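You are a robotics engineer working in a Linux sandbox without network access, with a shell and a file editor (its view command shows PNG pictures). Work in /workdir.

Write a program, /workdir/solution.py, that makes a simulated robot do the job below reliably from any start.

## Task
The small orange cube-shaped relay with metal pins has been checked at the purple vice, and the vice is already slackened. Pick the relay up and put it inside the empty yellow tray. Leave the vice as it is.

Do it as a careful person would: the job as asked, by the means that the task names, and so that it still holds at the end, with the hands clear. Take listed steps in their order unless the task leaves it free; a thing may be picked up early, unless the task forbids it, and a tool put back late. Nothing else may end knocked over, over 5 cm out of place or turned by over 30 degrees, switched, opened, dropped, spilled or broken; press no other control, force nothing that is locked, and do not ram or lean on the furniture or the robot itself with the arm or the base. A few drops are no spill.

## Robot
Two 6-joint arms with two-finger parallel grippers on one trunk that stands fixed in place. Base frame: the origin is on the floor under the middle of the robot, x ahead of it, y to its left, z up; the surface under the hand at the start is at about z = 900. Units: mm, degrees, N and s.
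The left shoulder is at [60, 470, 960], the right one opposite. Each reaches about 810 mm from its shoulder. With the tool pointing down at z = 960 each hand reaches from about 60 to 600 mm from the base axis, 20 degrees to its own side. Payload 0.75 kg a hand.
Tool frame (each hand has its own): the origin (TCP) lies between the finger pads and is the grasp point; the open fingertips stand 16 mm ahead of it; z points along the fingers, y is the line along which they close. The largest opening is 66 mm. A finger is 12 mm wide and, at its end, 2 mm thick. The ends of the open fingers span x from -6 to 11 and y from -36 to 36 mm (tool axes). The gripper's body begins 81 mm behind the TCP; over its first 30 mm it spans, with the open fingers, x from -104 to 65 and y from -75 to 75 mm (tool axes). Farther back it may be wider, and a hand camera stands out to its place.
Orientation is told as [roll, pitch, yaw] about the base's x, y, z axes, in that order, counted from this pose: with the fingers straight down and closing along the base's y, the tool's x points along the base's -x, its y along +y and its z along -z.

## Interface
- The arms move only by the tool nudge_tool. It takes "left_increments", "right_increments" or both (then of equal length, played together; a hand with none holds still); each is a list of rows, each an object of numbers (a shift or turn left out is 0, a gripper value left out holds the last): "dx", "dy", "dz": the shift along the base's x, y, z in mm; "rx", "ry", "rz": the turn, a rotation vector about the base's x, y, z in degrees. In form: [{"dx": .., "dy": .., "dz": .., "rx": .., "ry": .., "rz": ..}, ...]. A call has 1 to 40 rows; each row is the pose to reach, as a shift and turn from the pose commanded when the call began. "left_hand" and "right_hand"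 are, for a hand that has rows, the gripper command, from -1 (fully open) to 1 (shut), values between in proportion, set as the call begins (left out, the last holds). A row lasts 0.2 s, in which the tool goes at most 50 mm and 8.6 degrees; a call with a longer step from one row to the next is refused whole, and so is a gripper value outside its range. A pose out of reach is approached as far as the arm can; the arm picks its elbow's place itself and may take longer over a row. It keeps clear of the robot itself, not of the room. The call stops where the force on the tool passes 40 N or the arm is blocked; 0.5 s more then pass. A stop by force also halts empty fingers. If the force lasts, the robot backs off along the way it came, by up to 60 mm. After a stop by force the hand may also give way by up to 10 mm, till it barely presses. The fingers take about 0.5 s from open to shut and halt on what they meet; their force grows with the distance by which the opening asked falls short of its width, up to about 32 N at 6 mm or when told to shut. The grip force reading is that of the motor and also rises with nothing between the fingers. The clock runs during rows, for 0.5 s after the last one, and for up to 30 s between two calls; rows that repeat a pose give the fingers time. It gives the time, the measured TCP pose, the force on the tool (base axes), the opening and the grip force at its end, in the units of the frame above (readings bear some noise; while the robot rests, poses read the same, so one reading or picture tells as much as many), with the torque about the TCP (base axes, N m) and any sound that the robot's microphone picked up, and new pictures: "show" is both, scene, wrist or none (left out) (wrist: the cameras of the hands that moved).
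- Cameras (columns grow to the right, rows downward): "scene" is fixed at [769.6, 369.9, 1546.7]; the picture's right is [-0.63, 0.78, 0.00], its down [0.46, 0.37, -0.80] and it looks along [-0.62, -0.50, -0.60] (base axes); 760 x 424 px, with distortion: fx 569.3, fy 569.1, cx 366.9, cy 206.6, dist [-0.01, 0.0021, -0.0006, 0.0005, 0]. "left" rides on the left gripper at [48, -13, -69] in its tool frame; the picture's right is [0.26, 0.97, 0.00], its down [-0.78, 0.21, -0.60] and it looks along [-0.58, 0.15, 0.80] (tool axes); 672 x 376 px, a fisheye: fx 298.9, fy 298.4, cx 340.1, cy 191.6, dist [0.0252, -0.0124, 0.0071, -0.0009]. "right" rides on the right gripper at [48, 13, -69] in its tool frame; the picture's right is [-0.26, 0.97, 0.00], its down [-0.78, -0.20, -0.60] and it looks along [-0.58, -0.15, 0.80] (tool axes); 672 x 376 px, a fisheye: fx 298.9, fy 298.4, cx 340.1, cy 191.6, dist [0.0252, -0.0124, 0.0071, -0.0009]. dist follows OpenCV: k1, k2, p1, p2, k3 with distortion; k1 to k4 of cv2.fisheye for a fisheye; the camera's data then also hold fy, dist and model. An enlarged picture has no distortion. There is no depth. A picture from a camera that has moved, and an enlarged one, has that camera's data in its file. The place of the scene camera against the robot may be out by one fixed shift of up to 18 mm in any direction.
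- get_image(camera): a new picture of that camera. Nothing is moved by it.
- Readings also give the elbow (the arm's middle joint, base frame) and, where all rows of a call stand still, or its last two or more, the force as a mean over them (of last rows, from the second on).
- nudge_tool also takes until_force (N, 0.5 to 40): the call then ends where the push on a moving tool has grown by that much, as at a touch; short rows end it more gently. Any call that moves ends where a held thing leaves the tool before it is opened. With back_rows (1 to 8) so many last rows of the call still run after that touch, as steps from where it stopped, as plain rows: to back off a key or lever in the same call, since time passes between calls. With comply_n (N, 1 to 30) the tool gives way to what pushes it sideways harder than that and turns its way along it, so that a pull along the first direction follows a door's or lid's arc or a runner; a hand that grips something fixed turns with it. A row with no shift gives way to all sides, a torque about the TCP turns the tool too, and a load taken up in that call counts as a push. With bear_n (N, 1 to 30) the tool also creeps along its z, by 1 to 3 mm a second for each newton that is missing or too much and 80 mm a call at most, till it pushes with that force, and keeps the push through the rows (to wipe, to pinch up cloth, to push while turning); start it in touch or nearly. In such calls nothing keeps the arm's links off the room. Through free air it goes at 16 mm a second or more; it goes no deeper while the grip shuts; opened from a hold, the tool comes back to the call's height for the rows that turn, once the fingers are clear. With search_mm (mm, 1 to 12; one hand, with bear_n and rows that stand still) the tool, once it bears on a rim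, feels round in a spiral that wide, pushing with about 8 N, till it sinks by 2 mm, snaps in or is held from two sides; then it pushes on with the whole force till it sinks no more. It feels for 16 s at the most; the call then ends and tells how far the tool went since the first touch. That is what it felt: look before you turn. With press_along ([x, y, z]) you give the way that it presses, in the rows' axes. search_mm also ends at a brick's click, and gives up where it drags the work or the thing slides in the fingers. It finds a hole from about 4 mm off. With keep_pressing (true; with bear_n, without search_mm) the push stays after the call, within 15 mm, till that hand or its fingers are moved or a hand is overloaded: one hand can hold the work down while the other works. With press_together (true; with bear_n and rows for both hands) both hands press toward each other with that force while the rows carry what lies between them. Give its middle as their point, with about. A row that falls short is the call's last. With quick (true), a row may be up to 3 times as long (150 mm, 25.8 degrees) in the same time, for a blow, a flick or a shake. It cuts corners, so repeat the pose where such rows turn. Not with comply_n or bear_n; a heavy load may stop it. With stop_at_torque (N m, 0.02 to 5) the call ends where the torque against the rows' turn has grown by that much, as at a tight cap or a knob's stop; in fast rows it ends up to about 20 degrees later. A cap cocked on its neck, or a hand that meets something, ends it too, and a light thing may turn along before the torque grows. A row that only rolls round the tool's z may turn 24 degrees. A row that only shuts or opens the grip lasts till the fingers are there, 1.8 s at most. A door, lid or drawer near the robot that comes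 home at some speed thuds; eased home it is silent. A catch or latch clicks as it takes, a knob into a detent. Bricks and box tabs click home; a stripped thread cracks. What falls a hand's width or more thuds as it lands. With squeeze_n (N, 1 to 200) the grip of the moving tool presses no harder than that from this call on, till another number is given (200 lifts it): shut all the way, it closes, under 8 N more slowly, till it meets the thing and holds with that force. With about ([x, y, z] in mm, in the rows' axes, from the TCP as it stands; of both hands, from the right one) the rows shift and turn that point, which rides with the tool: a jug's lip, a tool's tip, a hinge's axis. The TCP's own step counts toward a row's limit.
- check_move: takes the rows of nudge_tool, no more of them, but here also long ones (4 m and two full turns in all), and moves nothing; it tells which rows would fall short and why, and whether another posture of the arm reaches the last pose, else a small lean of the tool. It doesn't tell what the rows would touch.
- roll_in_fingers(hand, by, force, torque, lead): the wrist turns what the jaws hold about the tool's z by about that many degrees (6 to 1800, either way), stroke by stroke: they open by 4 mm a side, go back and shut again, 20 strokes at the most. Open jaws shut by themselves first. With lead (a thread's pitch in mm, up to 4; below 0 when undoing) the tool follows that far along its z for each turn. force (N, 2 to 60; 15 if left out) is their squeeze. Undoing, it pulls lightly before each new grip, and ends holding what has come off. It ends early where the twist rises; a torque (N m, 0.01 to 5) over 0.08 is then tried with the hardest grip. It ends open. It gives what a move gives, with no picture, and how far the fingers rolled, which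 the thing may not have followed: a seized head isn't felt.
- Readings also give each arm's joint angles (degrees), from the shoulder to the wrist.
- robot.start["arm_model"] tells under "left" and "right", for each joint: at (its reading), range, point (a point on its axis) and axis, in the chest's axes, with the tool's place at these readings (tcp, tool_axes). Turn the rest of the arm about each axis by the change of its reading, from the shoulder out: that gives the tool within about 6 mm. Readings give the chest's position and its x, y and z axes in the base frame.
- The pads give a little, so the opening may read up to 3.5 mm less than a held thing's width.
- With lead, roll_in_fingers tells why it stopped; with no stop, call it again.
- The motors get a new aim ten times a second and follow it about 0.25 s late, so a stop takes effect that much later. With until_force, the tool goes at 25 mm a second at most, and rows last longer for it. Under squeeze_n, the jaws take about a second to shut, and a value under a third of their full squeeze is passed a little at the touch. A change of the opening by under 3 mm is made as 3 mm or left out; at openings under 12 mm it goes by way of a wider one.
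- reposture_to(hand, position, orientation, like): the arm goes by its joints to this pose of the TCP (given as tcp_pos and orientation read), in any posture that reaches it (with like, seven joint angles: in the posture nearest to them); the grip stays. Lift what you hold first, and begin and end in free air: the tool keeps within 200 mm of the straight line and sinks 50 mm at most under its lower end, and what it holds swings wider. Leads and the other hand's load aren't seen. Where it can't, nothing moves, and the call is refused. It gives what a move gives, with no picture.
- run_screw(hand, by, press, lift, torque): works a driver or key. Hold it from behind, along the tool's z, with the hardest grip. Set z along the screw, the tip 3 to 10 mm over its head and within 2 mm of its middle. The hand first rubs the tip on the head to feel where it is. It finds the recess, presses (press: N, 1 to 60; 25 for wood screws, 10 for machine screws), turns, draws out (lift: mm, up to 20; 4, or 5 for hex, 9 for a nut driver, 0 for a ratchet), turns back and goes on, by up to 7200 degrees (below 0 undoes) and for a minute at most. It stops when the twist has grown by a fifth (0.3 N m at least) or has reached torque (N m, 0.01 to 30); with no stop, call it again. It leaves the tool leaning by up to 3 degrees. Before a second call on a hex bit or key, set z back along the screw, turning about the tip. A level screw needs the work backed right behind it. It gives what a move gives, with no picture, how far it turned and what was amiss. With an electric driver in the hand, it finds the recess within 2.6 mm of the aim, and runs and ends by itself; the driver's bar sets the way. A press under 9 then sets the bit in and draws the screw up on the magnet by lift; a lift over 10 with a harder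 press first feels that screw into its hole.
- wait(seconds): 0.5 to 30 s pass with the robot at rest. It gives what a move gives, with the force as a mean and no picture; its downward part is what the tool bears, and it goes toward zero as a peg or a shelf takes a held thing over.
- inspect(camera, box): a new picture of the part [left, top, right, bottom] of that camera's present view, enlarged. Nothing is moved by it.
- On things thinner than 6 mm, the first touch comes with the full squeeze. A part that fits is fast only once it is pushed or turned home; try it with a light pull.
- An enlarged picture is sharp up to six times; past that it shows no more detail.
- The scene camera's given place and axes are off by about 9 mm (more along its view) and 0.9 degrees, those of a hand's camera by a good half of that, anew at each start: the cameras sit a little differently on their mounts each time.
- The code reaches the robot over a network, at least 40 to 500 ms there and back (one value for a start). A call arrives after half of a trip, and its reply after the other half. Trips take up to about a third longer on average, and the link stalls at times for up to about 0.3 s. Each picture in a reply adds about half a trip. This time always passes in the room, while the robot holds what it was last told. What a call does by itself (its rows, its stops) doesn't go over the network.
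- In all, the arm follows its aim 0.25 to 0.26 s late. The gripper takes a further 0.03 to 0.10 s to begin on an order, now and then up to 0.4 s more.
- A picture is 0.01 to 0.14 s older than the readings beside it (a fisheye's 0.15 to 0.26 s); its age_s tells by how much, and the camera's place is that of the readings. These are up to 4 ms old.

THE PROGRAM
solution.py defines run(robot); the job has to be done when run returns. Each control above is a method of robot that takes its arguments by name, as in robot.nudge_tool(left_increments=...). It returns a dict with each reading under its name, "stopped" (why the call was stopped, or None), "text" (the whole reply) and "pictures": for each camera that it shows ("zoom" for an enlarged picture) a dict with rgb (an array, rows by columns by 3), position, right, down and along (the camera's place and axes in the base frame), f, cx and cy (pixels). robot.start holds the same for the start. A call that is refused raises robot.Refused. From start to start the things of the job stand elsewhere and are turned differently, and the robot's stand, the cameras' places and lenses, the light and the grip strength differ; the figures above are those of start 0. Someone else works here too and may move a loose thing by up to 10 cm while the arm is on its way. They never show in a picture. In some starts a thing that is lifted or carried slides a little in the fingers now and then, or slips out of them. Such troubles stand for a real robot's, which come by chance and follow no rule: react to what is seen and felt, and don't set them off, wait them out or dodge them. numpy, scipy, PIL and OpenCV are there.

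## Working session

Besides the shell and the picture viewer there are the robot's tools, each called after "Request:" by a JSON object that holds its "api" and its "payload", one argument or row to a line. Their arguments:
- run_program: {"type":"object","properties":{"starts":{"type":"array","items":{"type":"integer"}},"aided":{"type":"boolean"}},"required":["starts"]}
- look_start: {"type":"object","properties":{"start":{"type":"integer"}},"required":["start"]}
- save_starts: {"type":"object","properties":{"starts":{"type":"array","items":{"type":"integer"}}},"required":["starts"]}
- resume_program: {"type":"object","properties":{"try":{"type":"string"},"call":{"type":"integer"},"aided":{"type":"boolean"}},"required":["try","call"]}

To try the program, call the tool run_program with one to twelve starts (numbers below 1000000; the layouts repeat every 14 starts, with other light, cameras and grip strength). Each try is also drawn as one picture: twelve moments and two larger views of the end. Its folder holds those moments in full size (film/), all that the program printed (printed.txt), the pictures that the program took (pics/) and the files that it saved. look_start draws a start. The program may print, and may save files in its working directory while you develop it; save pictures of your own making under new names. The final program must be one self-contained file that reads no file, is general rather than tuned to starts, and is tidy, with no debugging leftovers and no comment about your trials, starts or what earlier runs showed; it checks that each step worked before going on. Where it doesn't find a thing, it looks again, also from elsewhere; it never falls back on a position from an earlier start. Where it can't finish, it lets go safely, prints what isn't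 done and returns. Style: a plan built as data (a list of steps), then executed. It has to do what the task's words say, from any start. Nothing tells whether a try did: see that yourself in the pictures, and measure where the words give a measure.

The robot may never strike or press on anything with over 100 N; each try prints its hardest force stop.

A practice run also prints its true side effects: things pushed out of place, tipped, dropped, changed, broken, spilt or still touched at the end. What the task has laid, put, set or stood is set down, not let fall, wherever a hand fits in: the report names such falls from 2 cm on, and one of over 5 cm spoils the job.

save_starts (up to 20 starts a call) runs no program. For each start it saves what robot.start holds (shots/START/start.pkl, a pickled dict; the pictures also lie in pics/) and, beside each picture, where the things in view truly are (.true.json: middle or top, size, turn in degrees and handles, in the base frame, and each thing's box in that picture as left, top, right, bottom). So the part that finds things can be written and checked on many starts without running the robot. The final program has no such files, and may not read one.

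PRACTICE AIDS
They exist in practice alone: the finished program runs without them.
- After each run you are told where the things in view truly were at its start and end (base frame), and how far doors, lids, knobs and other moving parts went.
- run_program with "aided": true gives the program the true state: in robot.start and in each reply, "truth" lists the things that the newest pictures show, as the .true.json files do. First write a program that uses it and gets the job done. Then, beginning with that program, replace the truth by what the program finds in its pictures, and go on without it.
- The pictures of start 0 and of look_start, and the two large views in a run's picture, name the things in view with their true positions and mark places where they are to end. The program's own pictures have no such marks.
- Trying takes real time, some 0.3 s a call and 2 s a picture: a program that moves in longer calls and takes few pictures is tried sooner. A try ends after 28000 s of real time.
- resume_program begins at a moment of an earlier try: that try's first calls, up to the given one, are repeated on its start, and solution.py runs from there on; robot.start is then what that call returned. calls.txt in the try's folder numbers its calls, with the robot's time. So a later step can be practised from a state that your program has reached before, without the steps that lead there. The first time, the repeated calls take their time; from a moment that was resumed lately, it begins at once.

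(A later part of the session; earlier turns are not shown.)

View /workdir/dev/sA.png

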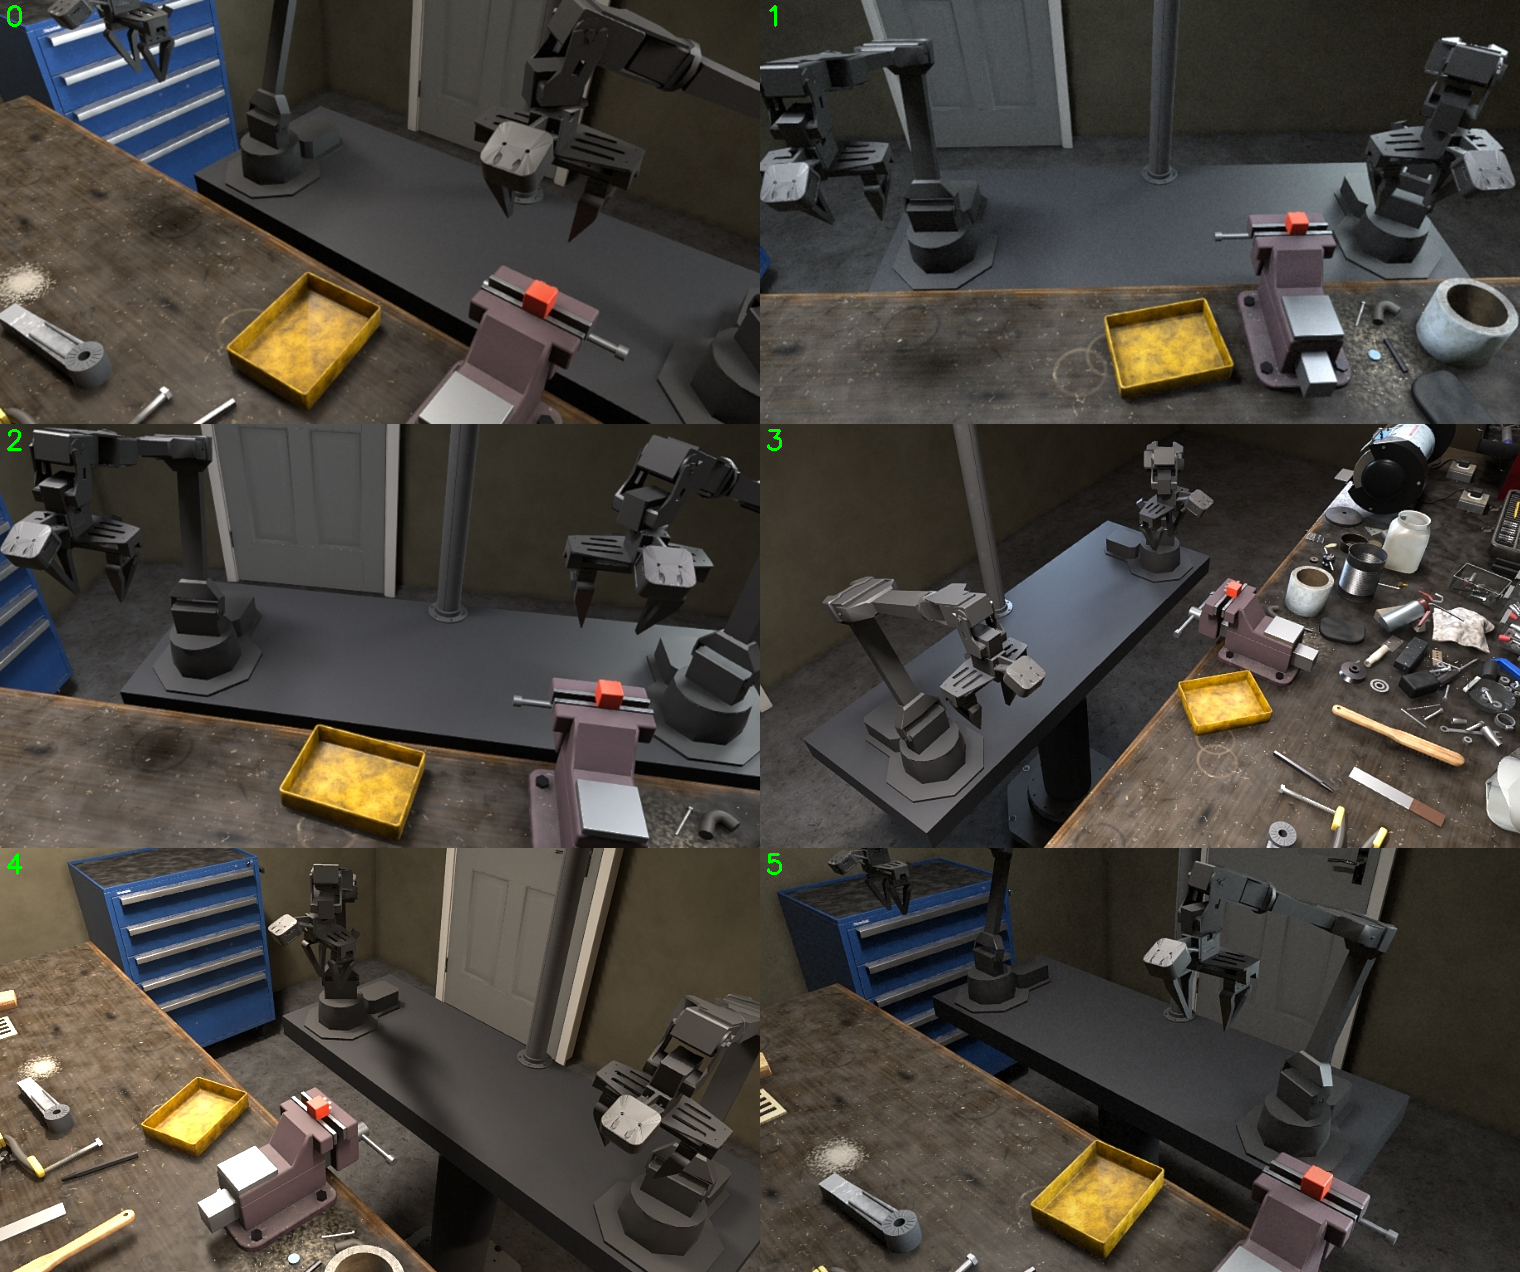

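View /workdir/dev/sB.png

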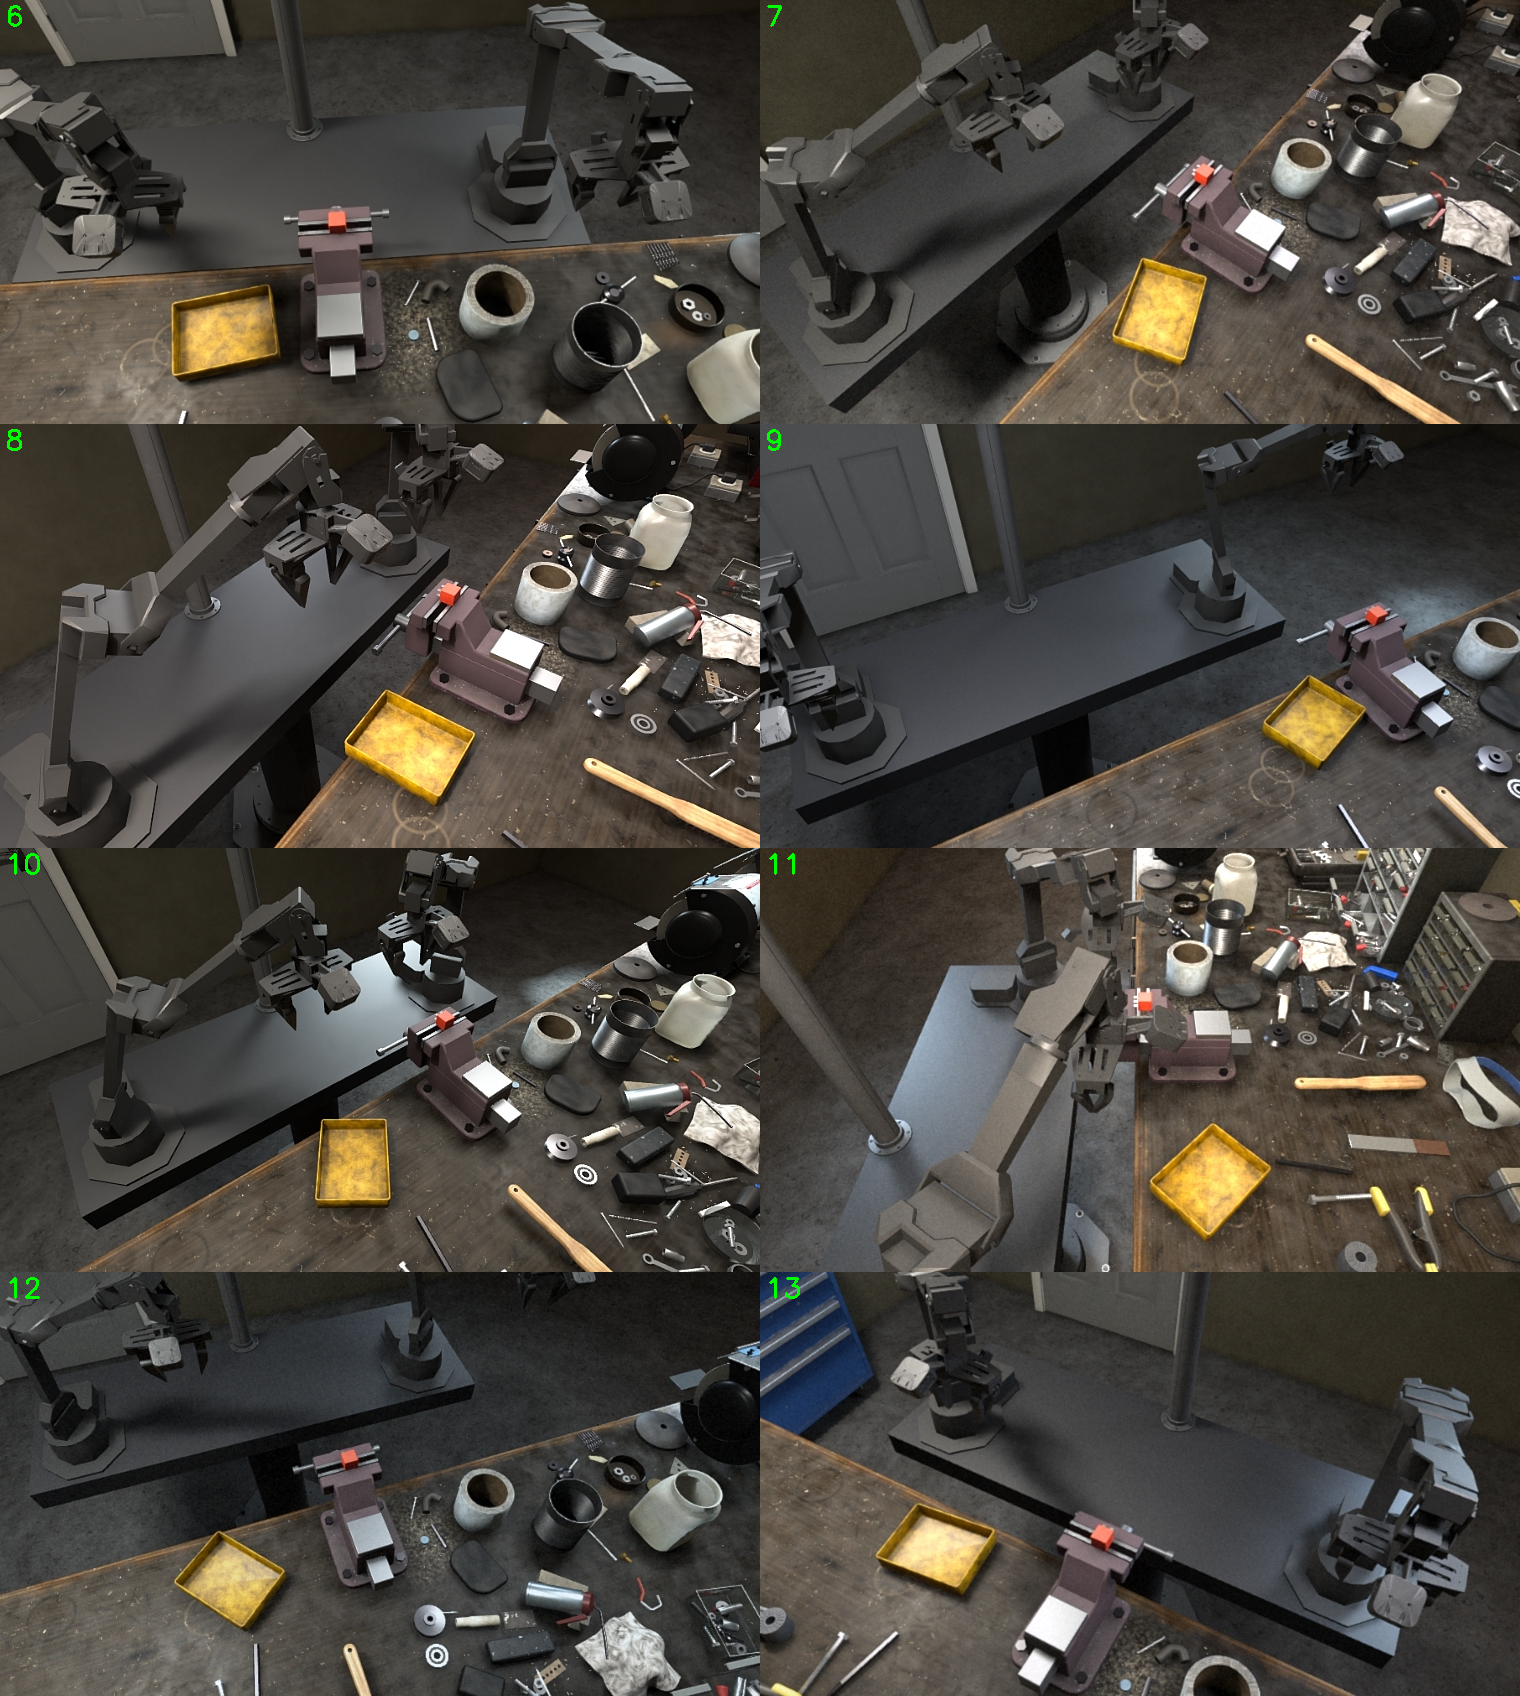

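View /workdir/dev/lA.png

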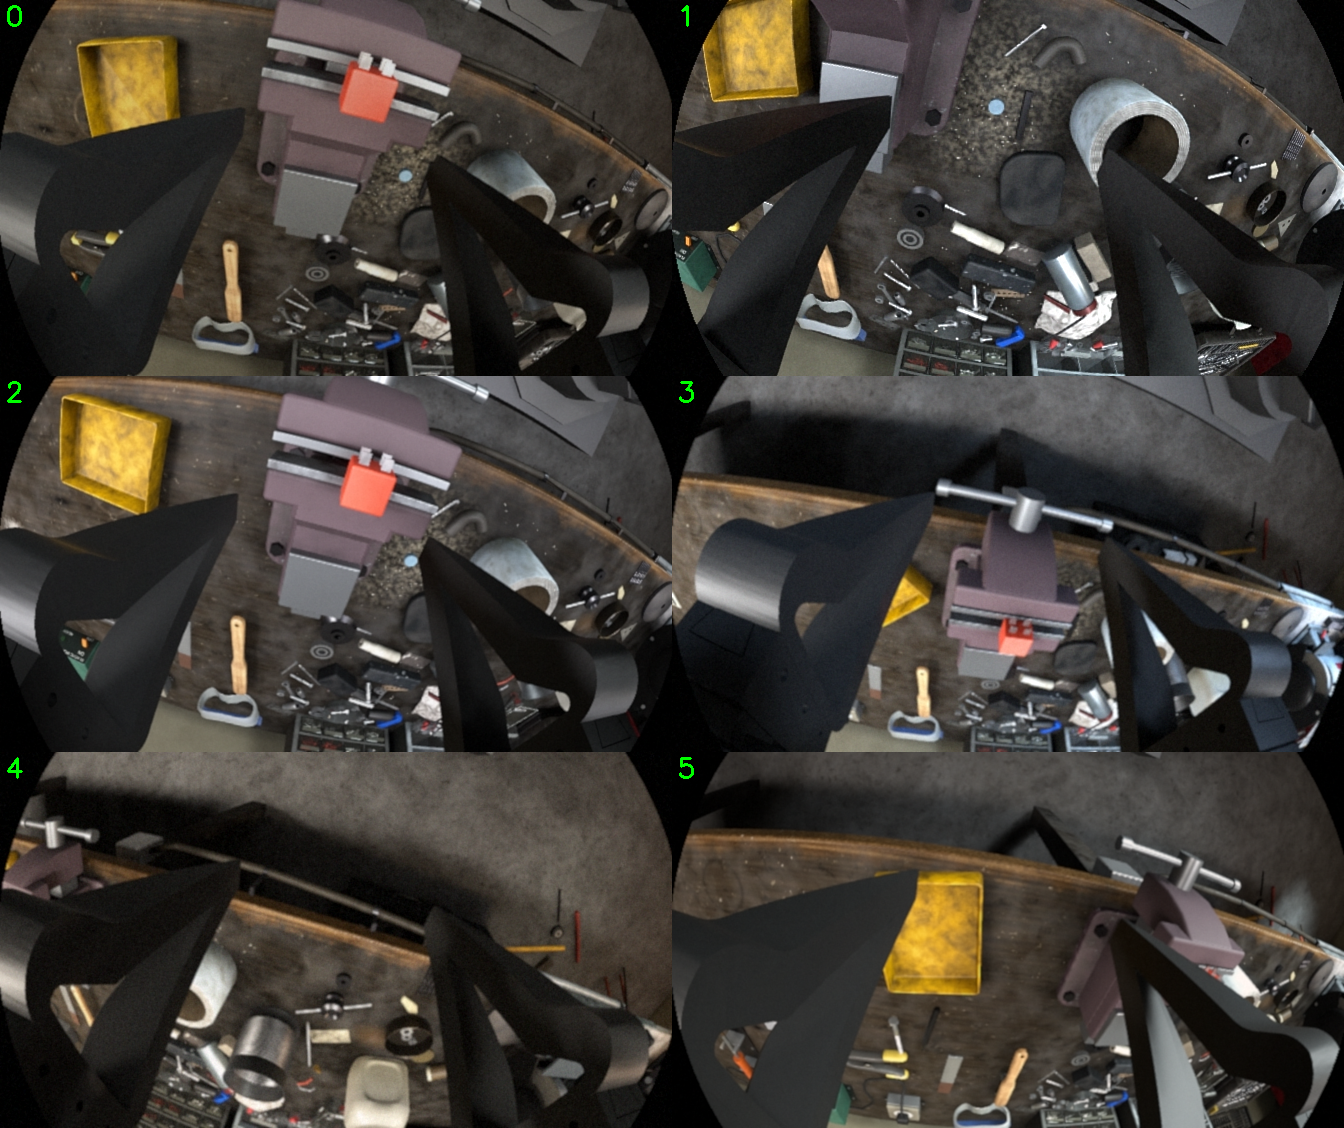

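```bash
cd /workdir; python3 - <<'E'
import pickle,cv2,numpy as np,json
ims=[]
for i,c in [(0,'left'),(2,'left'),(14,'left'),(16,'left'),(0,'scene'),(11,'scene'),(8,'scene'),(4,'scene')]:
    s=pickle.load(open(f'shots/{i}/start.pkl','rb'))
    t=[x for x in json.load(open(f'shots/{i}/pics/000_{c}.true.json'))['things'] if x['name']=='relay'][0]
    b=t['box']; cx=(b[0]+b[2])//2; cy=(b[1]+b[3])//2; r=60 if c=='left' else 30
    im=cv2.getRectSubPix(s['pictures'][c]['rgb'][:,:,::-1].copy(),(2*r,2*r),(cx,cy))
    ims.append(cv2.resize(im,(380,380),interpolation=cv2.INTER_CUBIC))
cv2.imwrite('dev/z.png',np.vstack([np.hstack(ims[:4]),np.hstack(ims[4:])]))
E
```

```text
(no output)
```

View /workdir/dev/z.png

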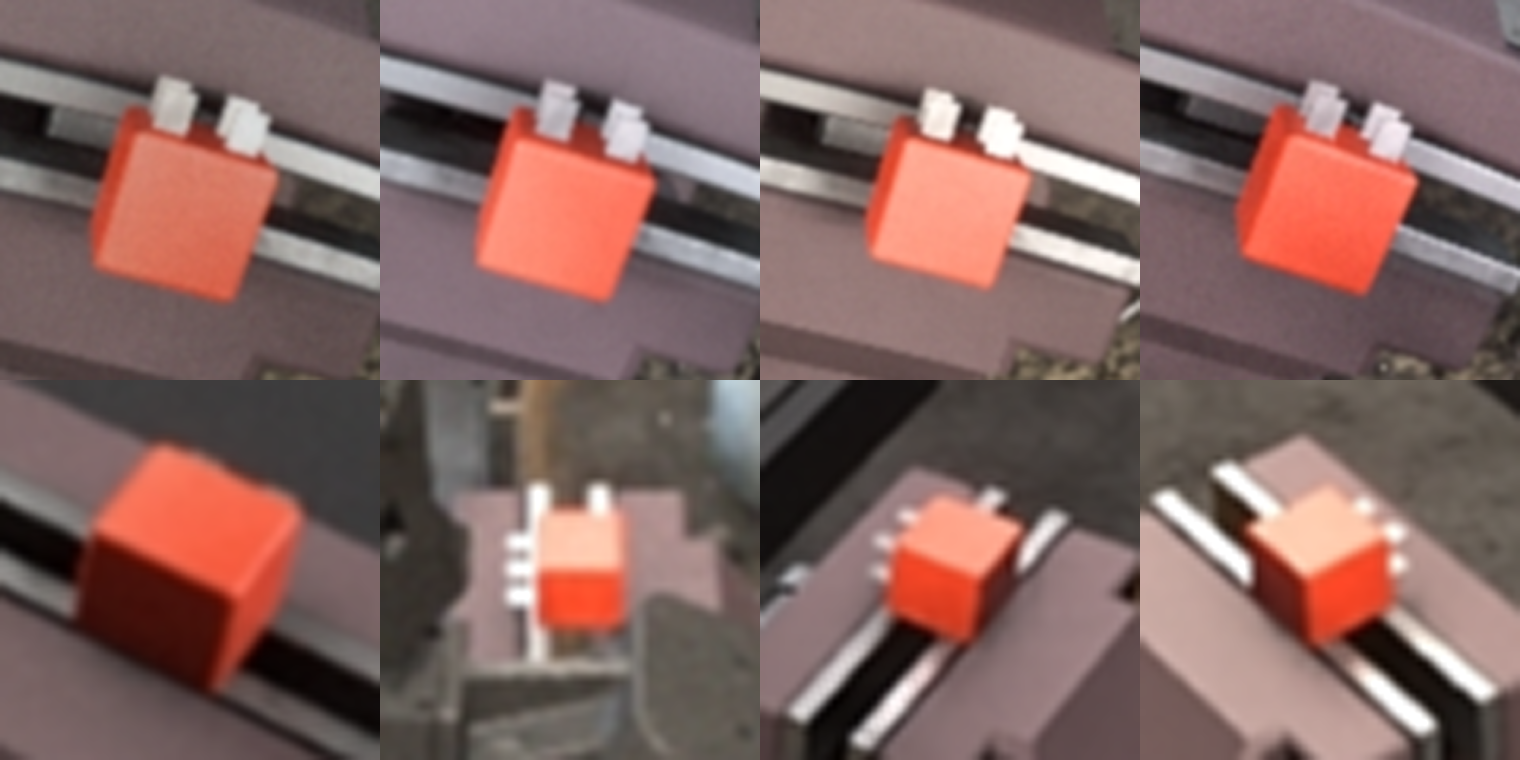

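```bash
cd /workdir; cat > dev/lib.py <<'E'
import numpy as np, cv2, pickle
from scipy.spatial.transform import Rotation as Rot
DOWN=np.diag([-1.,1.,-1.])
def rotm(v): return Rot.from_rotvec(np.asarray(v,float),degrees=True).as_matrix()
def rotv(m): return Rot.from_matrix(m).as_rotvec(degrees=True)
def tool_axes(o): return Rot.from_euler('xyz',o,degrees=True).as_matrix()@DOWN
def pose(r,h): return np.array(r[h+'_tcp_pos'],float), tool_axes(r[h+'_orientation'])
def caxes(p): return np.array([p['right'],p['down'],p['along']],float)
def proj_cam(p,c):
    c=np.asarray(c,float); x,y,z=c[...,0],c[...,1],c[...,2]
    m=p.get('model'); d=p.get('dist')
    if m=='fisheye':
        r=np.hypot(x,y)+1e-9; t=np.arctan2(r,z); t2=t*t
        s=t*(1+t2*(d[0]+t2*(d[1]+t2*(d[2]+t2*d[3]))))/r
        u,v=x*s,y*s
    else:
        u,v=x/z,y/z
        if d is not None:
            r2=u*u+v*v; k=1+r2*(d[0]+r2*(d[1]+r2*d[4]))
            u,v=u*k+2*d[2]*u*v+d[3]*(r2+2*u*u), v*k+d[2]*(r2+2*v*v)+2*d[3]*u*v
    return np.stack([p['cx']+p['f']*u,p['cy']+p.get('fy',p['f'])*v],-1)
def proj(p,P): return proj_cam(p,(np.asarray(P,float)-p['position'])@caxes(p).T)
def rays_cam(p,px):
    px=np.asarray(px,float).reshape(-1,1,2)
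    K=np.array([[p['f'],0,p['cx']],[0,p.get('fy',p['f']),p['cy']],[0,0,1.]])
    if p.get('model')=='fisheye': n=cv2.fisheye.undistortPoints(px,K,np.array(p['dist'],float))
    else: n=cv2.undistortPoints(px,K,None if p.get('dist') is None else np.array(p['dist'],float))
    n=np.c_[n.reshape(-1,2),np.ones(len(n))]
    return n/np.linalg.norm(n,axis=1,keepdims=True)
def rays(p,px): return rays_cam(p,px)@caxes(p)
def onz(p,px,z):
    d=rays(p,px); return p['position']+d*((z-p['position'][2])/d[:,2:3])
E
cat dev/lib.py > solution.py; cat >> solution.py <<'E'

def run(robot):
    log=[]
    st={'r':robot.start}
    def rec(tag,r):
        log.append((tag,r)); return r
    def truth(r,name):
        for t in r['truth']:
            if t['name']==name: return t
    print(type(robot.start['truth']), str(robot.start['truth'])[:300])
    rec('start',robot.start)
    rel=np.array(truth(robot.start,'relay')['centre'])+[4,0,0]
    h='left'
    cmd=list(pose(robot.start,h))
    def go(p,R,tag,show='wrist',speed=30,**kw):
        d=p-cmd[0]; w=rotv(R@cmd[1].T)
        n=int(max(2,np.ceil(np.linalg.norm(d)/speed),np.ceil(np.linalg.norm(w)/6)))
        rows=[dict(zip(('dx','dy','dz','rx','ry','rz'),map(float,np.r_[d,w]*min(1,(i+1)/n)))) for i in range(n+2)]
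        r=robot.nudge_tool(**{h+'_increments':rows},show=show,**kw); cmd[:]=[p,R]
        q,Q=pose(r,h)
        print(tag,'t',r['time'],'err',np.round(q-p,1),np.round(rotv(Q@R.T),1),'F',r[h+'_force'],'gap',r[h+'_finger_gap'],r[h+'_finger_force'],r['stopped'])
        st['r']=r
        return rec(tag,r)
    def zoom(cam,P,half,tag,pic):
        c=proj(pic,P)
        box=[int(c[0]-half),int(c[1]-half),int(c[0]+half),int(c[1]+half)]
        r=robot.inspect(camera=cam,box=box); z=r['pictures']['zoom']
        print(tag,box,{k:(v.shape if k=='rgb' else v) for k,v in z.items()})
        return rec(tag,r)
    zoom('scene',rel,25,'zscene',robot.start['pictures']['scene'])
    zoom('scene',rel+[60,0,-60],100,'zvice',robot.start['pictures']['scene'])
    R=rotm([0,-35,0])@DOWN
    for back in (120,70,35):
        r=go(rel+[0,0,10]-R[:,2]*back,R,f'back{back}')
        zoom(h,rel,70+(120-back)//3,f'z{back}',r['pictures'][h])
    print(r['text'])
    p,Q=pose(r,h)
    zoom(h,p+Q@[0,0,10],120,'tips',r['pictures'][h])
    go(rel+[0,0,10]-R[:,2]*60,R,'up')
    for g in (0.0,1.0,-1.0):
        go(cmd[0],R,f'grip{g}',left_hand=g)
    for d in ([2,0,0],[2,0,0],[2,0,0],[0,2,0],[0,2,0],[0,2,0],[0,0,2],[0,0,2],[0,0,2],[0,0,-2],[0,0,-2],[0,0,-2],[0,0,-2],[-6,-6,0]):
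        go(cmd[0]+d,R,f'small{d}',show='wrist')
    pickle.dump(log,open('log.pkl','wb'))
E
```

```text
(no output)
```

Request:
{"api": "run_program", "payload": {
  "starts": [0],
  "aided": true
}}

```text
start 0: the program crashed; ended at 1 s after 2 calls; force stops 0; side effects: none; picture: runs/002_start0/film.png
truly, at the start (base frame, mm): relay middle [282.0, 230.0, 1064.0], turned -90.0 degrees; yellow parts tray middle [402.0, -33.0, 918.0], turned -85.0 degrees; vice jaw middle [311.0, 225.0, 977.0], slid to 12.0 (shut 0.0, open 80.0); vice screw bar middle [200.0, 225.0, 952.0], turned to 720.0 degrees (shut 0.0, open 200.0); long screw middle [345.0, 357.0, 903.0], turned -32.0 degrees; bent steel pipe middle [345.0, 399.0, 909.0], turned -90.0 degrees; plastic plug middle [428.0, 349.0, 903.0], turned -90.0 degrees; steel pin middle [429.0, 383.0, 905.0], turned 7.0 degrees; wide tape roll middle [401.0, 493.0, 946.0], turned -90.0 degrees; small pulley middle [595.0, 290.0, 910.0], turned -90.0 degrees; rubber pad middle [524.0, 426.0, 908.0], turned -72.0 degrees; cracked cart bracket middle [630.0, -299.0, 919.0], turned -82.0 degrees
truly, at the end (base frame, mm): relay middle [282.0, 230.0, 1064.0], turned -90.0 degrees; yellow parts tray middle [402.0, -33.0, 918.0], turned -85.0 degrees; vice jaw middle [311.0, 225.0, 977.0], slid to 12.0 (shut 0.0, open 80.0); vice screw bar middle [200.0, 225.0, 952.0], turned to 720.0 degrees (shut 0.0, open 200.0); long screw middle [345.0, 357.0, 903.0], turned -32.0 degrees; bent steel pipe middle [345.0, 399.0, 909.0], turned -90.0 degrees; plastic plug middle [428.0, 349.0, 903.0], turned -90.0 degrees; steel pin middle [429.0, 383.0, 905.0], turned 7.0 degrees; wide tape roll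 middle [401.0, 493.0, 946.0], turned -90.0 degrees; small pulley middle [595.0, 290.0, 910.0], turned -90.0 degrees; rubber pad middle [524.0, 426.0, 908.0], turned -72.0 degrees; cracked cart bracket middle [630.0, -299.0, 919.0], turned -82.0 degrees
truly, parts that move: vice jaw slides from 0 (shut) to 80 (open) mm: 12 at the start, 12 to 12 on the way, 12 at the end; vice screw bar turns from 0 (shut) to 200 (open) degrees: 720 at the start, 720 to 720 on the way, 720 at the end
<class 'list'> [{'name': 'relay', 'centre': [282.0, 230.0, 1064.0], 'size': [28.0, 36.0, 26.0], 'yaw': -90.0, 'tilt': 0, 'foot_top_z': [1051.0, 1077.0]}, {'name': 'yellow parts tray', 'centre': [402.0, -33.0, 918.0], 'size': [135.0, 175.0, 36.0], 'yaw': -85.0, 'tilt': 0, 'foot_top_z': [900.0, 936.0]}, {'name': 'vi
zscene [509, 277, 559, 327] {'position': array([ 769.6,  369.9, 1546.7]), 'right': array([-0.6285,  0.7778,  0.    ]), 'down': array([ 0.4633,  0.3744, -0.8032]), 'along': array([-0.6248, -0.5048, -0.5957]), 'f': 4783.3, 'cx': -1025.5, 'cy': -592.2, 'age_s': 0.098, 'rgb': (422, 760, 3)}
Traceback (most recent call last):
  File "solution.py", line 63, in run
    zoom('scene',rel+[60,0,-60],100,'zvice',robot.start['pictures']['scene'])
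    ~~~~^^^^^^^^^^^^^^^^^^^^^^^^^^^^^^^^^^^^^^^^^^^^^^^^^^^^^^^^^^^^^^^^^^^^^
  File "solution.py", line 59, in zoom
    r=robot.inspect(camera=cam,box=box); z=r['pictures']['zoom']
Refused: 468 is not a number from 0 to 424
```

```bash
cd /workdir; python3 - <<'E'
s=open('solution.py').read()
s=s.replace("        r=robot.inspect(camera=cam,box=box)","        H,W=pic['rgb'].shape[:2]; box=[max(0,box[0]),max(0,box[1]),min(W,box[2]),min(H,box[3])]\n        r=robot.inspect(camera=cam,box=box)")
s=s.replace("    print(type(robot.start['truth']), str(robot.start['truth'])[:300])\n","")
open('solution.py','w').write(s)
E
```

```text
(no output)
```

Request:
{"api": "run_program", "payload": {
  "starts": [0],
  "aided": true
}}

```text
start 0: the program ran to its end; ended at 45 s after 27 calls; force stops 0; side effects: none; picture: runs/003_start0/film.png
truly, at the start (base frame, mm): relay middle [282.0, 230.0, 1064.0], turned -90.0 degrees; yellow parts tray middle [402.0, -33.0, 918.0], turned -85.0 degrees; vice jaw middle [311.0, 225.0, 977.0], slid to 12.0 (shut 0.0, open 80.0); vice screw bar middle [200.0, 225.0, 952.0], turned to 720.0 degrees (shut 0.0, open 200.0); long screw middle [345.0, 357.0, 903.0], turned -32.0 degrees; bent steel pipe middle [345.0, 399.0, 909.0], turned -90.0 degrees; plastic plug middle [428.0, 349.0, 903.0], turned -90.0 degrees; steel pin middle [429.0, 383.0, 905.0], turned 7.0 degrees; wide tape roll middle [401.0, 493.0, 946.0], turned -90.0 degrees; small pulley middle [595.0, 290.0, 910.0], turned -90.0 degrees; rubber pad middle [524.0, 426.0, 908.0], turned -72.0 degrees; cracked cart bracket middle [630.0, -299.0, 919.0], turned -82.0 degrees
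truly, at the end (base frame, mm): relay middle [282.0, 230.0, 1064.0], turned -90.0 degrees; yellow parts tray middle [402.0, -33.0, 918.0], turned -85.0 degrees; vice jaw middle [311.0, 225.0, 977.0], slid to 12.0 (shut 0.0, open 80.0); vice screw bar middle [200.0, 225.0, 952.0], turned to 720.0 degrees (shut 0.0, open 200.0); long screw middle [345.0, 357.0, 903.0], turned -32.0 degrees; bent steel pipe middle [345.0, 399.0, 909.0], turned -90.0 degrees; steel pin middle [429.0, 383.0, 905.0], turned 7.0 degrees; wide tape roll middle [401.0, 493.0, 946.0], turned -90.0 degrees; rubber pad middle [524.0, 426.0, 908.0], turned -72.0 degrees; small pulley middle [595.0, 290.0, 910.0], turned -90.0 degrees; nail middle [591.0, 337.0, 902.0], turned 74.0 degrees; cracked cart bracket middle [630.0, -299.0, 919.0], turned -82.0 degrees
truly, parts that move: vice jaw slides from 0 (shut) to 80 (open) mm: 12 at the start, 12 to 12 on the way, 12 at the end; vice screw bar turns from 0 (shut) to 200 (open) degrees: 720 at the start, 720 to 720 on the way, 720 at the end
tcp_pos: [300.8, -470.3, 1158.0]
right_orientation: [-0.1, 0.4, 0.1]
right_force: [-0.6, -0.2, -0.4]
right_mean force: [-0.99, -0.18, -0.36]
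right_wrist_torque: [0.08, 0.04, 0.04]
right_finger_gap: 65.9
right_finger_force: 0.0
right_joint angles: [0.0, -19.2, 0.0, 90.8, -0.1, 108.9, -0.2]
right_elbow: [17.9, -470.2, 1263.0]
left joints allow a turn about the tool's z of: [240.0, -100.0]
chest position: [-0.2, -0.1, 960.0]
chest axes: [[1.0, 0.0, 0.0], [0.0, 1.0, 0.0], [0.0, 0.0, 1.0]]
tips [218, 45, 458, 285] {'position': array([ 186.1,  219.5, 1132.6]), 'right': array([-0.1995,  0.9688, -0.1475]), 'down': array([0.2921, 0.2025, 0.9347]), 'along': array([ 0.9353,  0.1434, -0.3234]), 'f': 729.5, 'cx': 342.4, 'cy': 417.3, 'age_s': 0.22, 'rgb': (672, 672, 3)}
up t 11.3 err [-1.   0.3 -6.5] [ 1.1  0.3 -0.8] F [1.4, 2.0, -9.1] gap 65.9 0.0 None
grip0.0 t 13.5 err [-1.8 -0.2 -5.5] [ 0.7  0.2 -0.3] F [0.0, 3.3, -8.4] gap 32.9 0.1 None
grip1.0 t 15.6 err [-1.5  0.3 -4.2] [ 0.8  0.1 -0.2] F [1.5, 0.3, -6.7] gap 0.0 24.7 None
grip-1.0 t 18.6 err [-1.5  0.2 -4. ] [ 0.8 -0.  -0.2] F [0.5, -0.4, 1.3] gap 65.9 0.1 None
small[2, 0, 0] t 20.5 err [-1.7  1.4 -3.7] [ 1.   0.1 -0.2] F [-3.4, 3.7, -7.8] gap 65.9 0.0 None
small[2, 0, 0] t 22.4 err [-2.4  1.8 -3. ] [ 0.9  0.1 -0.2] F [-4.2, 4.0, -8.1] gap 65.9 0.3 None
small[2, 0, 0] t 24.3 err [-2.9  2.  -2. ] [ 0.7 -0.  -0.2] F [-3.5, 5.6, -6.8] gap 65.9 0.2 None
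small[0, 2, 0] t 26.1 err [-1.9  0.2 -1.9] [ 0.7  0.1 -0.2] F [-0.9, -1.1, -2.8] gap 65.9 0.0 None
small[0, 2, 0] t 28.0 err [-1.5 -1.  -1.6] [ 0.7  0.1 -0.2] F [0.0, -8.1, 2.4] gap 65.9 0.1 None
small[0, 2, 0] t 29.9 err [-1.  -2.1 -1.3] [ 0.7  0.1 -0.2] F [1.2, -11.1, 4.9] gap 65.9 0.1 None
small[0, 0, 2] t 31.7 err [-0.8 -1.8 -3.3] [ 0.8  0.1 -0.3] F [0.6, -5.3, -0.7] gap 65.9 0.1 None
small[0, 0, 2] t 33.6 err [-0.9 -1.6 -4.9] [ 0.8  0.1 -0.2] F [1.1, -2.0, -5.5] gap 65.9 0.0 None
small[0, 0, 2] t 35.5 err [-0.9 -1.  -5.7] [ 1.1  0.2 -0.5] F [-0.4, -0.4, -9.8] gap 65.9 0.0 None
small[0, 0, -2] t 37.3 err [-0.8 -1.  -3.1] [ 0.9  0.1 -0.4] F [2.3, -5.4, -0.8] gap 65.9 0.1 None
small[0, 0, -2] t 39.2 err [-0.9 -0.9 -1. ] [ 0.8  0.1 -0.2] F [2.5, -9.6, 5.9] gap 65.9 0.1 None
small[0, 0, -2] t 41.1 err [-0.9 -1.2 -0.4] [ 0.7  0.1 -0.2] F [3.5, -11.9, 8.3] gap 65.9 0.0 None
small[0, 0, -2] t 43.0 err [-1.  -1.7  0.2] [ 0.5  0.1 -0.2] F [3.4, -11.2, 7.9] gap 65.9 0.0 None
small[-6, -6, 0] t 44.8 err [-2.2  0.7  0.5] [ 0.1 -0.  -0.3] F [1.6, 0.9, -3.0] gap 65.9 0.0 None
```

```bash
cd /workdir; ls runs/003_start0 runs/003_start0/pics | head -30; head -c 2600 runs/003_start0/printed.txt; python3 - <<'E'
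import pickle,cv2,numpy as np
L=dict(pickle.load(open('runs/003_start0/log.pkl','rb')))
def g(t,c='zoom',w=500):
    im=L[t]['pictures'][c]['rgb'][:,:,::-1]
    o=np.zeros((w,w,3),np.uint8); s=w/max(im.shape[:2]); im=cv2.resize(im,None,fx=s,fy=s,interpolation=cv2.INTER_AREA); o[:im.shape[0],:im.shape[1]]=im[:w,:w]; return o
a=np.hstack([g('z120'),g('z35'),g('tips')])
b=np.hstack([g('back120','left'),g('grip0.0','left'),g('grip1.0','left')])[:282]
c=np.hstack([g('zscene'),g('zvice'),g('back35','left')])[:400]
cv2.imwrite('dev/z.png',np.vstack([a,b,c]))
E
```

```text
runs/003_start0:
calls.txt
film
film.png
log.pkl
pics
printed.txt
solution.py

runs/003_start0/pics:
000_left.json
000_left.png
000_right.json
000_right.png
000_scene.json
000_scene.png
001_zoom.json
001_zoom.png
002_zoom.json
002_zoom.png
003_left.json
003_left.png
004_zoom.json
004_zoom.png
005_left.json
005_left.png
007_zoom.json
007_zoom.png
008_left.json
008_left.png
zscene [509, 277, 559, 327] {'position': array([ 769.6,  369.9, 1546.7]), 'right': array([-0.6285,  0.7778,  0.    ]), 'down': array([ 0.4633,  0.3744, -0.8032]), 'along': array([-0.6248, -0.5048, -0.5957]), 'f': 4783.3, 'cx': -1025.5, 'cy': -592.2, 'age_s': 0.088, 'rgb': (422, 760, 3)}
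zvice [402, 268, 602, 424] {'position': array([ 769.6,  369.9, 1546.7]), 'right': array([-0.6285,  0.7778,  0.    ]), 'down': array([ 0.4633,  0.3744, -0.8032]), 'along': array([-0.6248, -0.5048, -0.5957]), 'f': 1530.9, 'cx': 15.8, 'cy': -165.4, 'age_s': 0.068, 'rgb': (422, 760, 3)}
back120 t 3.4 err [-0.2 -3.9 -0.8] [ 0.7 -0.  -0.5] F [3.2, -12.6, 10.4] gap 65.9 0.1 None
z120 [276, 0, 416, 137] {'position': array([ 138.6,  214.5, 1200.3]), 'right': array([-0.2002,  0.9704, -0.1354]), 'down': array([0.2962, 0.1918, 0.9357]), 'along': array([ 0.9339,  0.1473, -0.3258]), 'f': 1173.3, 'cx': 307.3, 'cy': 888.8, 'age_s': 0.216, 'rgb': (672, 672, 3)}
back70 t 5.9 err [-0.1 -1.9 -2. ] [ 0.7 -0.  -0.6] F [2.1, -13.4, 9.8] gap 65.9 0.0 None
z70 [258, 3, 430, 175] {'position': array([ 167.5,  216.5, 1158.3]), 'right': array([-0.1993,  0.9704, -0.136 ]), 'down': array([0.2949, 0.1918, 0.9361]), 'along': array([ 0.9345,  0.1465, -0.3244]), 'f': 968.5, 'cx': 319.8, 'cy': 726.0, 'age_s': 0.203, 'rgb': (672, 672, 3)}
back35 t 8.3 err [-1.5  0.4  1.3] [-0.  -0.2 -0.5] F [1.6, -6.9, 8.4] gap 65.9 0.1 None
z35 [243, 11, 439, 207] {'position': array([ 186.1,  219.4, 1132.7]), 'right': array([-0.1996,  0.9687, -0.1478]), 'down': array([0.292 , 0.2028, 0.9347]), 'along': array([ 0.9353,  0.1433, -0.3233]), 'f': 869.4, 'cx': 332.3, 'cy': 622.9, 'age_s': 0.206, 'rgb': (672, 672, 3)}
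time: 8.3
left_tcp_pos: [264.4, 230.4, 1104.0]
left_orientation: [0.0, -35.2, -0.5]
left_force: [1.6, -6.9, 8.4]
left_mean force: [1.04, -7.2, 7.79]
left_wrist_torque: [0.38, 0.01, 0.24]
left_finger_gap: 65.9
left_finger_force: 0.1
left_joint angles: [69.5, -19.8, 0.0, 108.9, -33.2, 78.8, 72.0]
left_elbow: [44.1, 513.1, 1262.1]
right_tcp_pos: [300.8, -470.3, 1158.0]
right_orientation: [-0.1, 0.4, 0.1]
right_force: [-0.6, -0.2, -0.4]
right_mean force: [-0.99, -0.18, -0.36]
right_wrist_torque: [0.08, 0.04, 0.04]
right_finger_gap: 65.9
right_finger_force: 0.0
right_joint angles: [0.0, -19.2, 0.0, 90.8, -0.1, 108.9, -0.2]
right_elbow: [17.9, -470.2, 1263.0]
left joints allow a turn about the tool's z of: [240.0, -100.0]
chest position: [-0.2, -0.1, 960.0]
chest axes: [[1.0, 0.0, 0.0], [0.0, 1.0, 0.0], [0.0, 0.0, 1.0]]
tips [218, 45, 458, 285] {'position': array([ 186.1,  219.5, 1132.6]), 'right': array([-0.1995,  0.9688
```

View /workdir/dev/z.png

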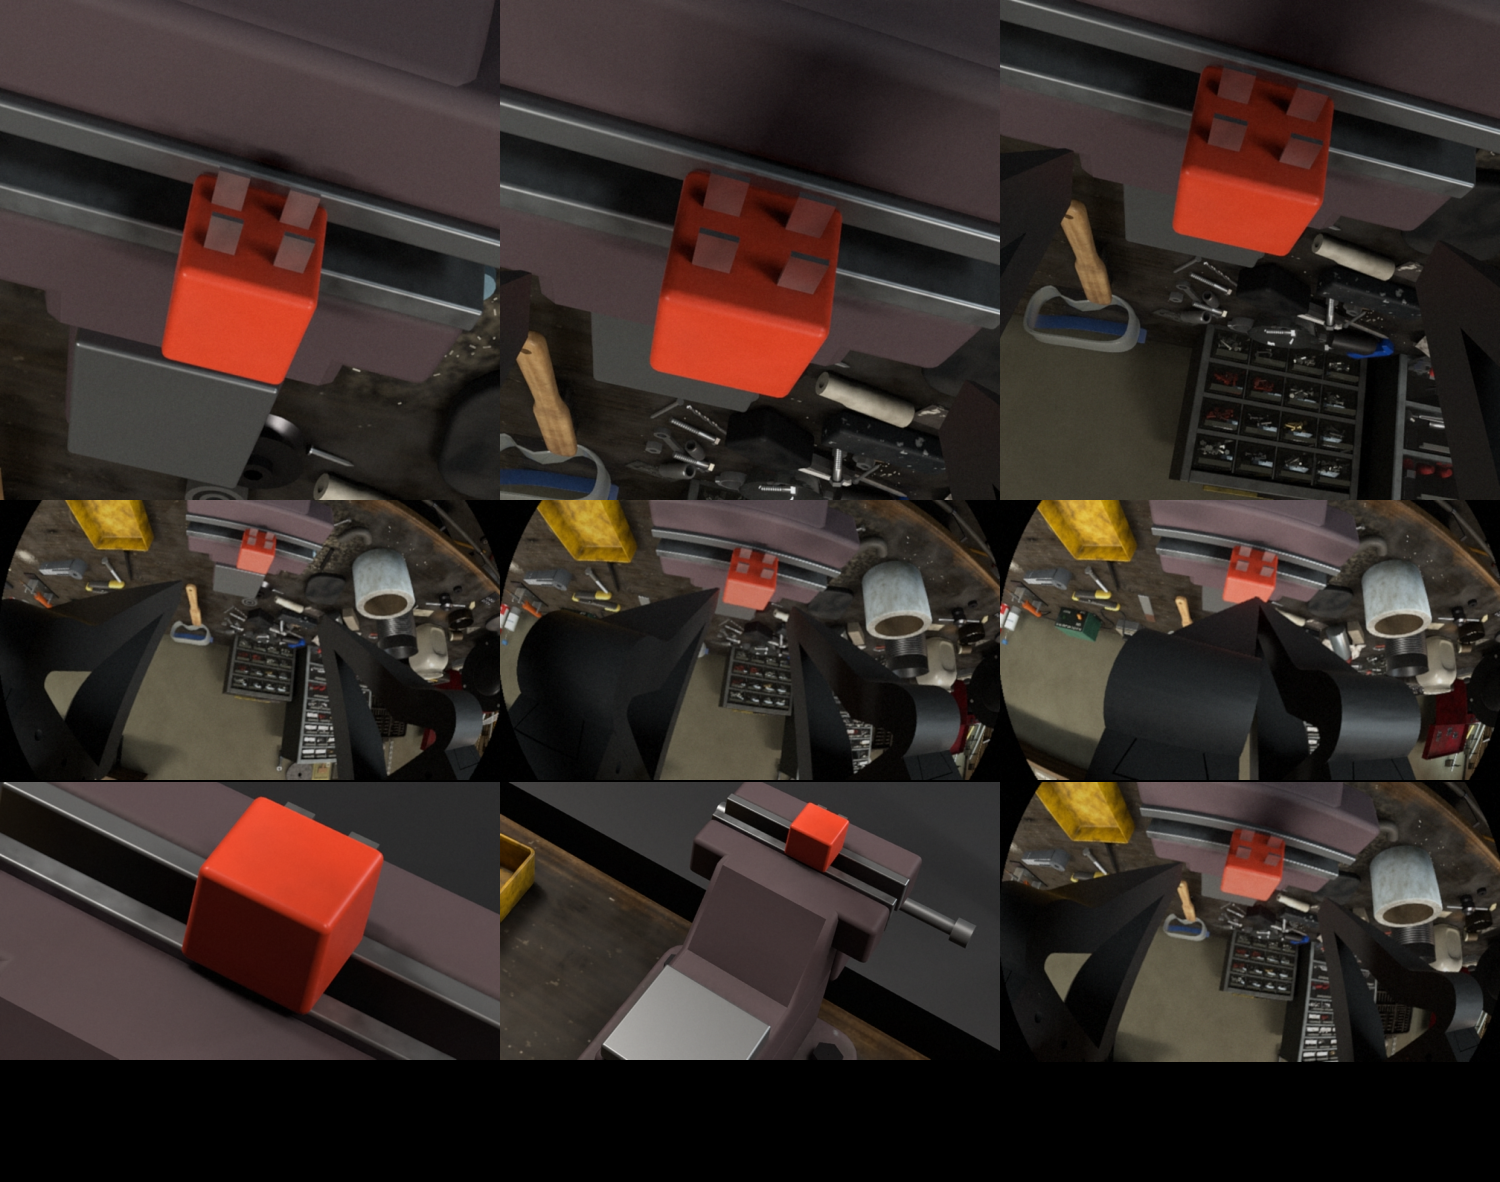

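Request:
{"api": "save_starts", "payload": {
  "starts": [20,21,22,23,24,25,26,27,28,29,30,31,32,33,34,35,36,37,38,39]
}}

```text
shots/20: start.pkl, pics/000_scene.true.json, pics/000_right.true.json, pics/000_left.true.json
shots/21: start.pkl, pics/000_scene.true.json, pics/000_right.true.json, pics/000_left.true.json
shots/22: start.pkl, pics/000_scene.true.json, pics/000_right.true.json, pics/000_left.true.json
shots/23: start.pkl, pics/000_scene.true.json, pics/000_right.true.json, pics/000_left.true.json
shots/24: start.pkl, pics/000_scene.true.json, pics/000_right.true.json, pics/000_left.true.json
shots/25: start.pkl, pics/000_scene.true.json, pics/000_right.true.json, pics/000_left.true.json
shots/26: start.pkl, pics/000_scene.true.json, pics/000_right.true.json, pics/000_left.true.json
shots/27: start.pkl, pics/000_scene.true.json, pics/000_right.true.json, pics/000_left.true.json
shots/28: start.pkl, pics/000_scene.true.json, pics/000_right.true.json, pics/000_left.true.json
shots/29: start.pkl, pics/000_scene.true.json, pics/000_right.true.json, pics/000_left.true.json
shots/30: start.pkl, pics/000_scene.true.json, pics/000_right.true.json, pics/000_left.true.json
shots/31: start.pkl, pics/000_scene.true.json, pics/000_right.true.json, pics/000_left.true.json
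shots/32: start.pkl, pics/000_scene.true.json, pics/000_right.true.json, pics/000_left.true.json
shots/33: start.pkl, pics/000_scene.true.json, pics/000_right.true.json, pics/000_left.true.json
shots/34: start.pkl, pics/000_scene.true.json, pics/000_right.true.json, pics/000_left.true.json
shots/35: start.pkl, pics/000_scene.true.json, pics/000_right.true.json, pics/000_left.true.json
shots/36: start.pkl, pics/000_scene.true.json, pics/000_right.true.json, pics/000_left.true.json
shots/37: start.pkl, pics/000_scene.true.json, pics/000_right.true.json, pics/000_left.true.json
shots/38: start.pkl, pics/000_scene.true.json, pics/000_right.true.json, pics/000_left.true.json
shots/39: start.pkl, pics/000_scene.true.json, pics/000_right.true.json, pics/000_left.true.json
```

Request:
{"api": "save_starts", "payload": {
  "starts": [40,41,42,43,44,45,46,47,48,49,50,51,52,53,54,55,56,57,58,59]
}}

```text
shots/40: start.pkl, pics/000_scene.true.json, pics/000_right.true.json, pics/000_left.true.json
shots/41: start.pkl, pics/000_scene.true.json, pics/000_right.true.json, pics/000_left.true.json
shots/42: start.pkl, pics/000_scene.true.json, pics/000_right.true.json, pics/000_left.true.json
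shots/43: start.pkl, pics/000_scene.true.json, pics/000_right.true.json, pics/000_left.true.json
shots/44: start.pkl, pics/000_scene.true.json, pics/000_right.true.json, pics/000_left.true.json
shots/45: start.pkl, pics/000_scene.true.json, pics/000_right.true.json, pics/000_left.true.json
shots/46: start.pkl, pics/000_scene.true.json, pics/000_right.true.json, pics/000_left.true.json
shots/47: start.pkl, pics/000_scene.true.json, pics/000_right.true.json, pics/000_left.true.json
shots/48: start.pkl, pics/000_scene.true.json, pics/000_right.true.json, pics/000_left.true.json
shots/49: start.pkl, pics/000_scene.true.json, pics/000_right.true.json, pics/000_left.true.json
shots/50: start.pkl, pics/000_scene.true.json, pics/000_right.true.json, pics/000_left.true.json
shots/51: start.pkl, pics/000_scene.true.json, pics/000_right.true.json, pics/000_left.true.json
shots/52: start.pkl, pics/000_scene.true.json, pics/000_right.true.json, pics/000_left.true.json
shots/53: start.pkl, pics/000_scene.true.json, pics/000_right.true.json, pics/000_left.true.json
shots/54: start.pkl, pics/000_scene.true.json, pics/000_right.true.json, pics/000_left.true.json
shots/55: start.pkl, pics/000_scene.true.json, pics/000_right.true.json, pics/000_left.true.json
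shots/56: start.pkl, pics/000_scene.true.json, pics/000_right.true.json, pics/000_left.true.json
shots/57: start.pkl, pics/000_scene.true.json, pics/000_right.true.json, pics/000_left.true.json
shots/58: start.pkl, pics/000_scene.true.json, pics/000_right.true.json, pics/000_left.true.json
shots/59: start.pkl, pics/000_scene.true.json, pics/000_right.true.json, pics/000_left.true.json
```

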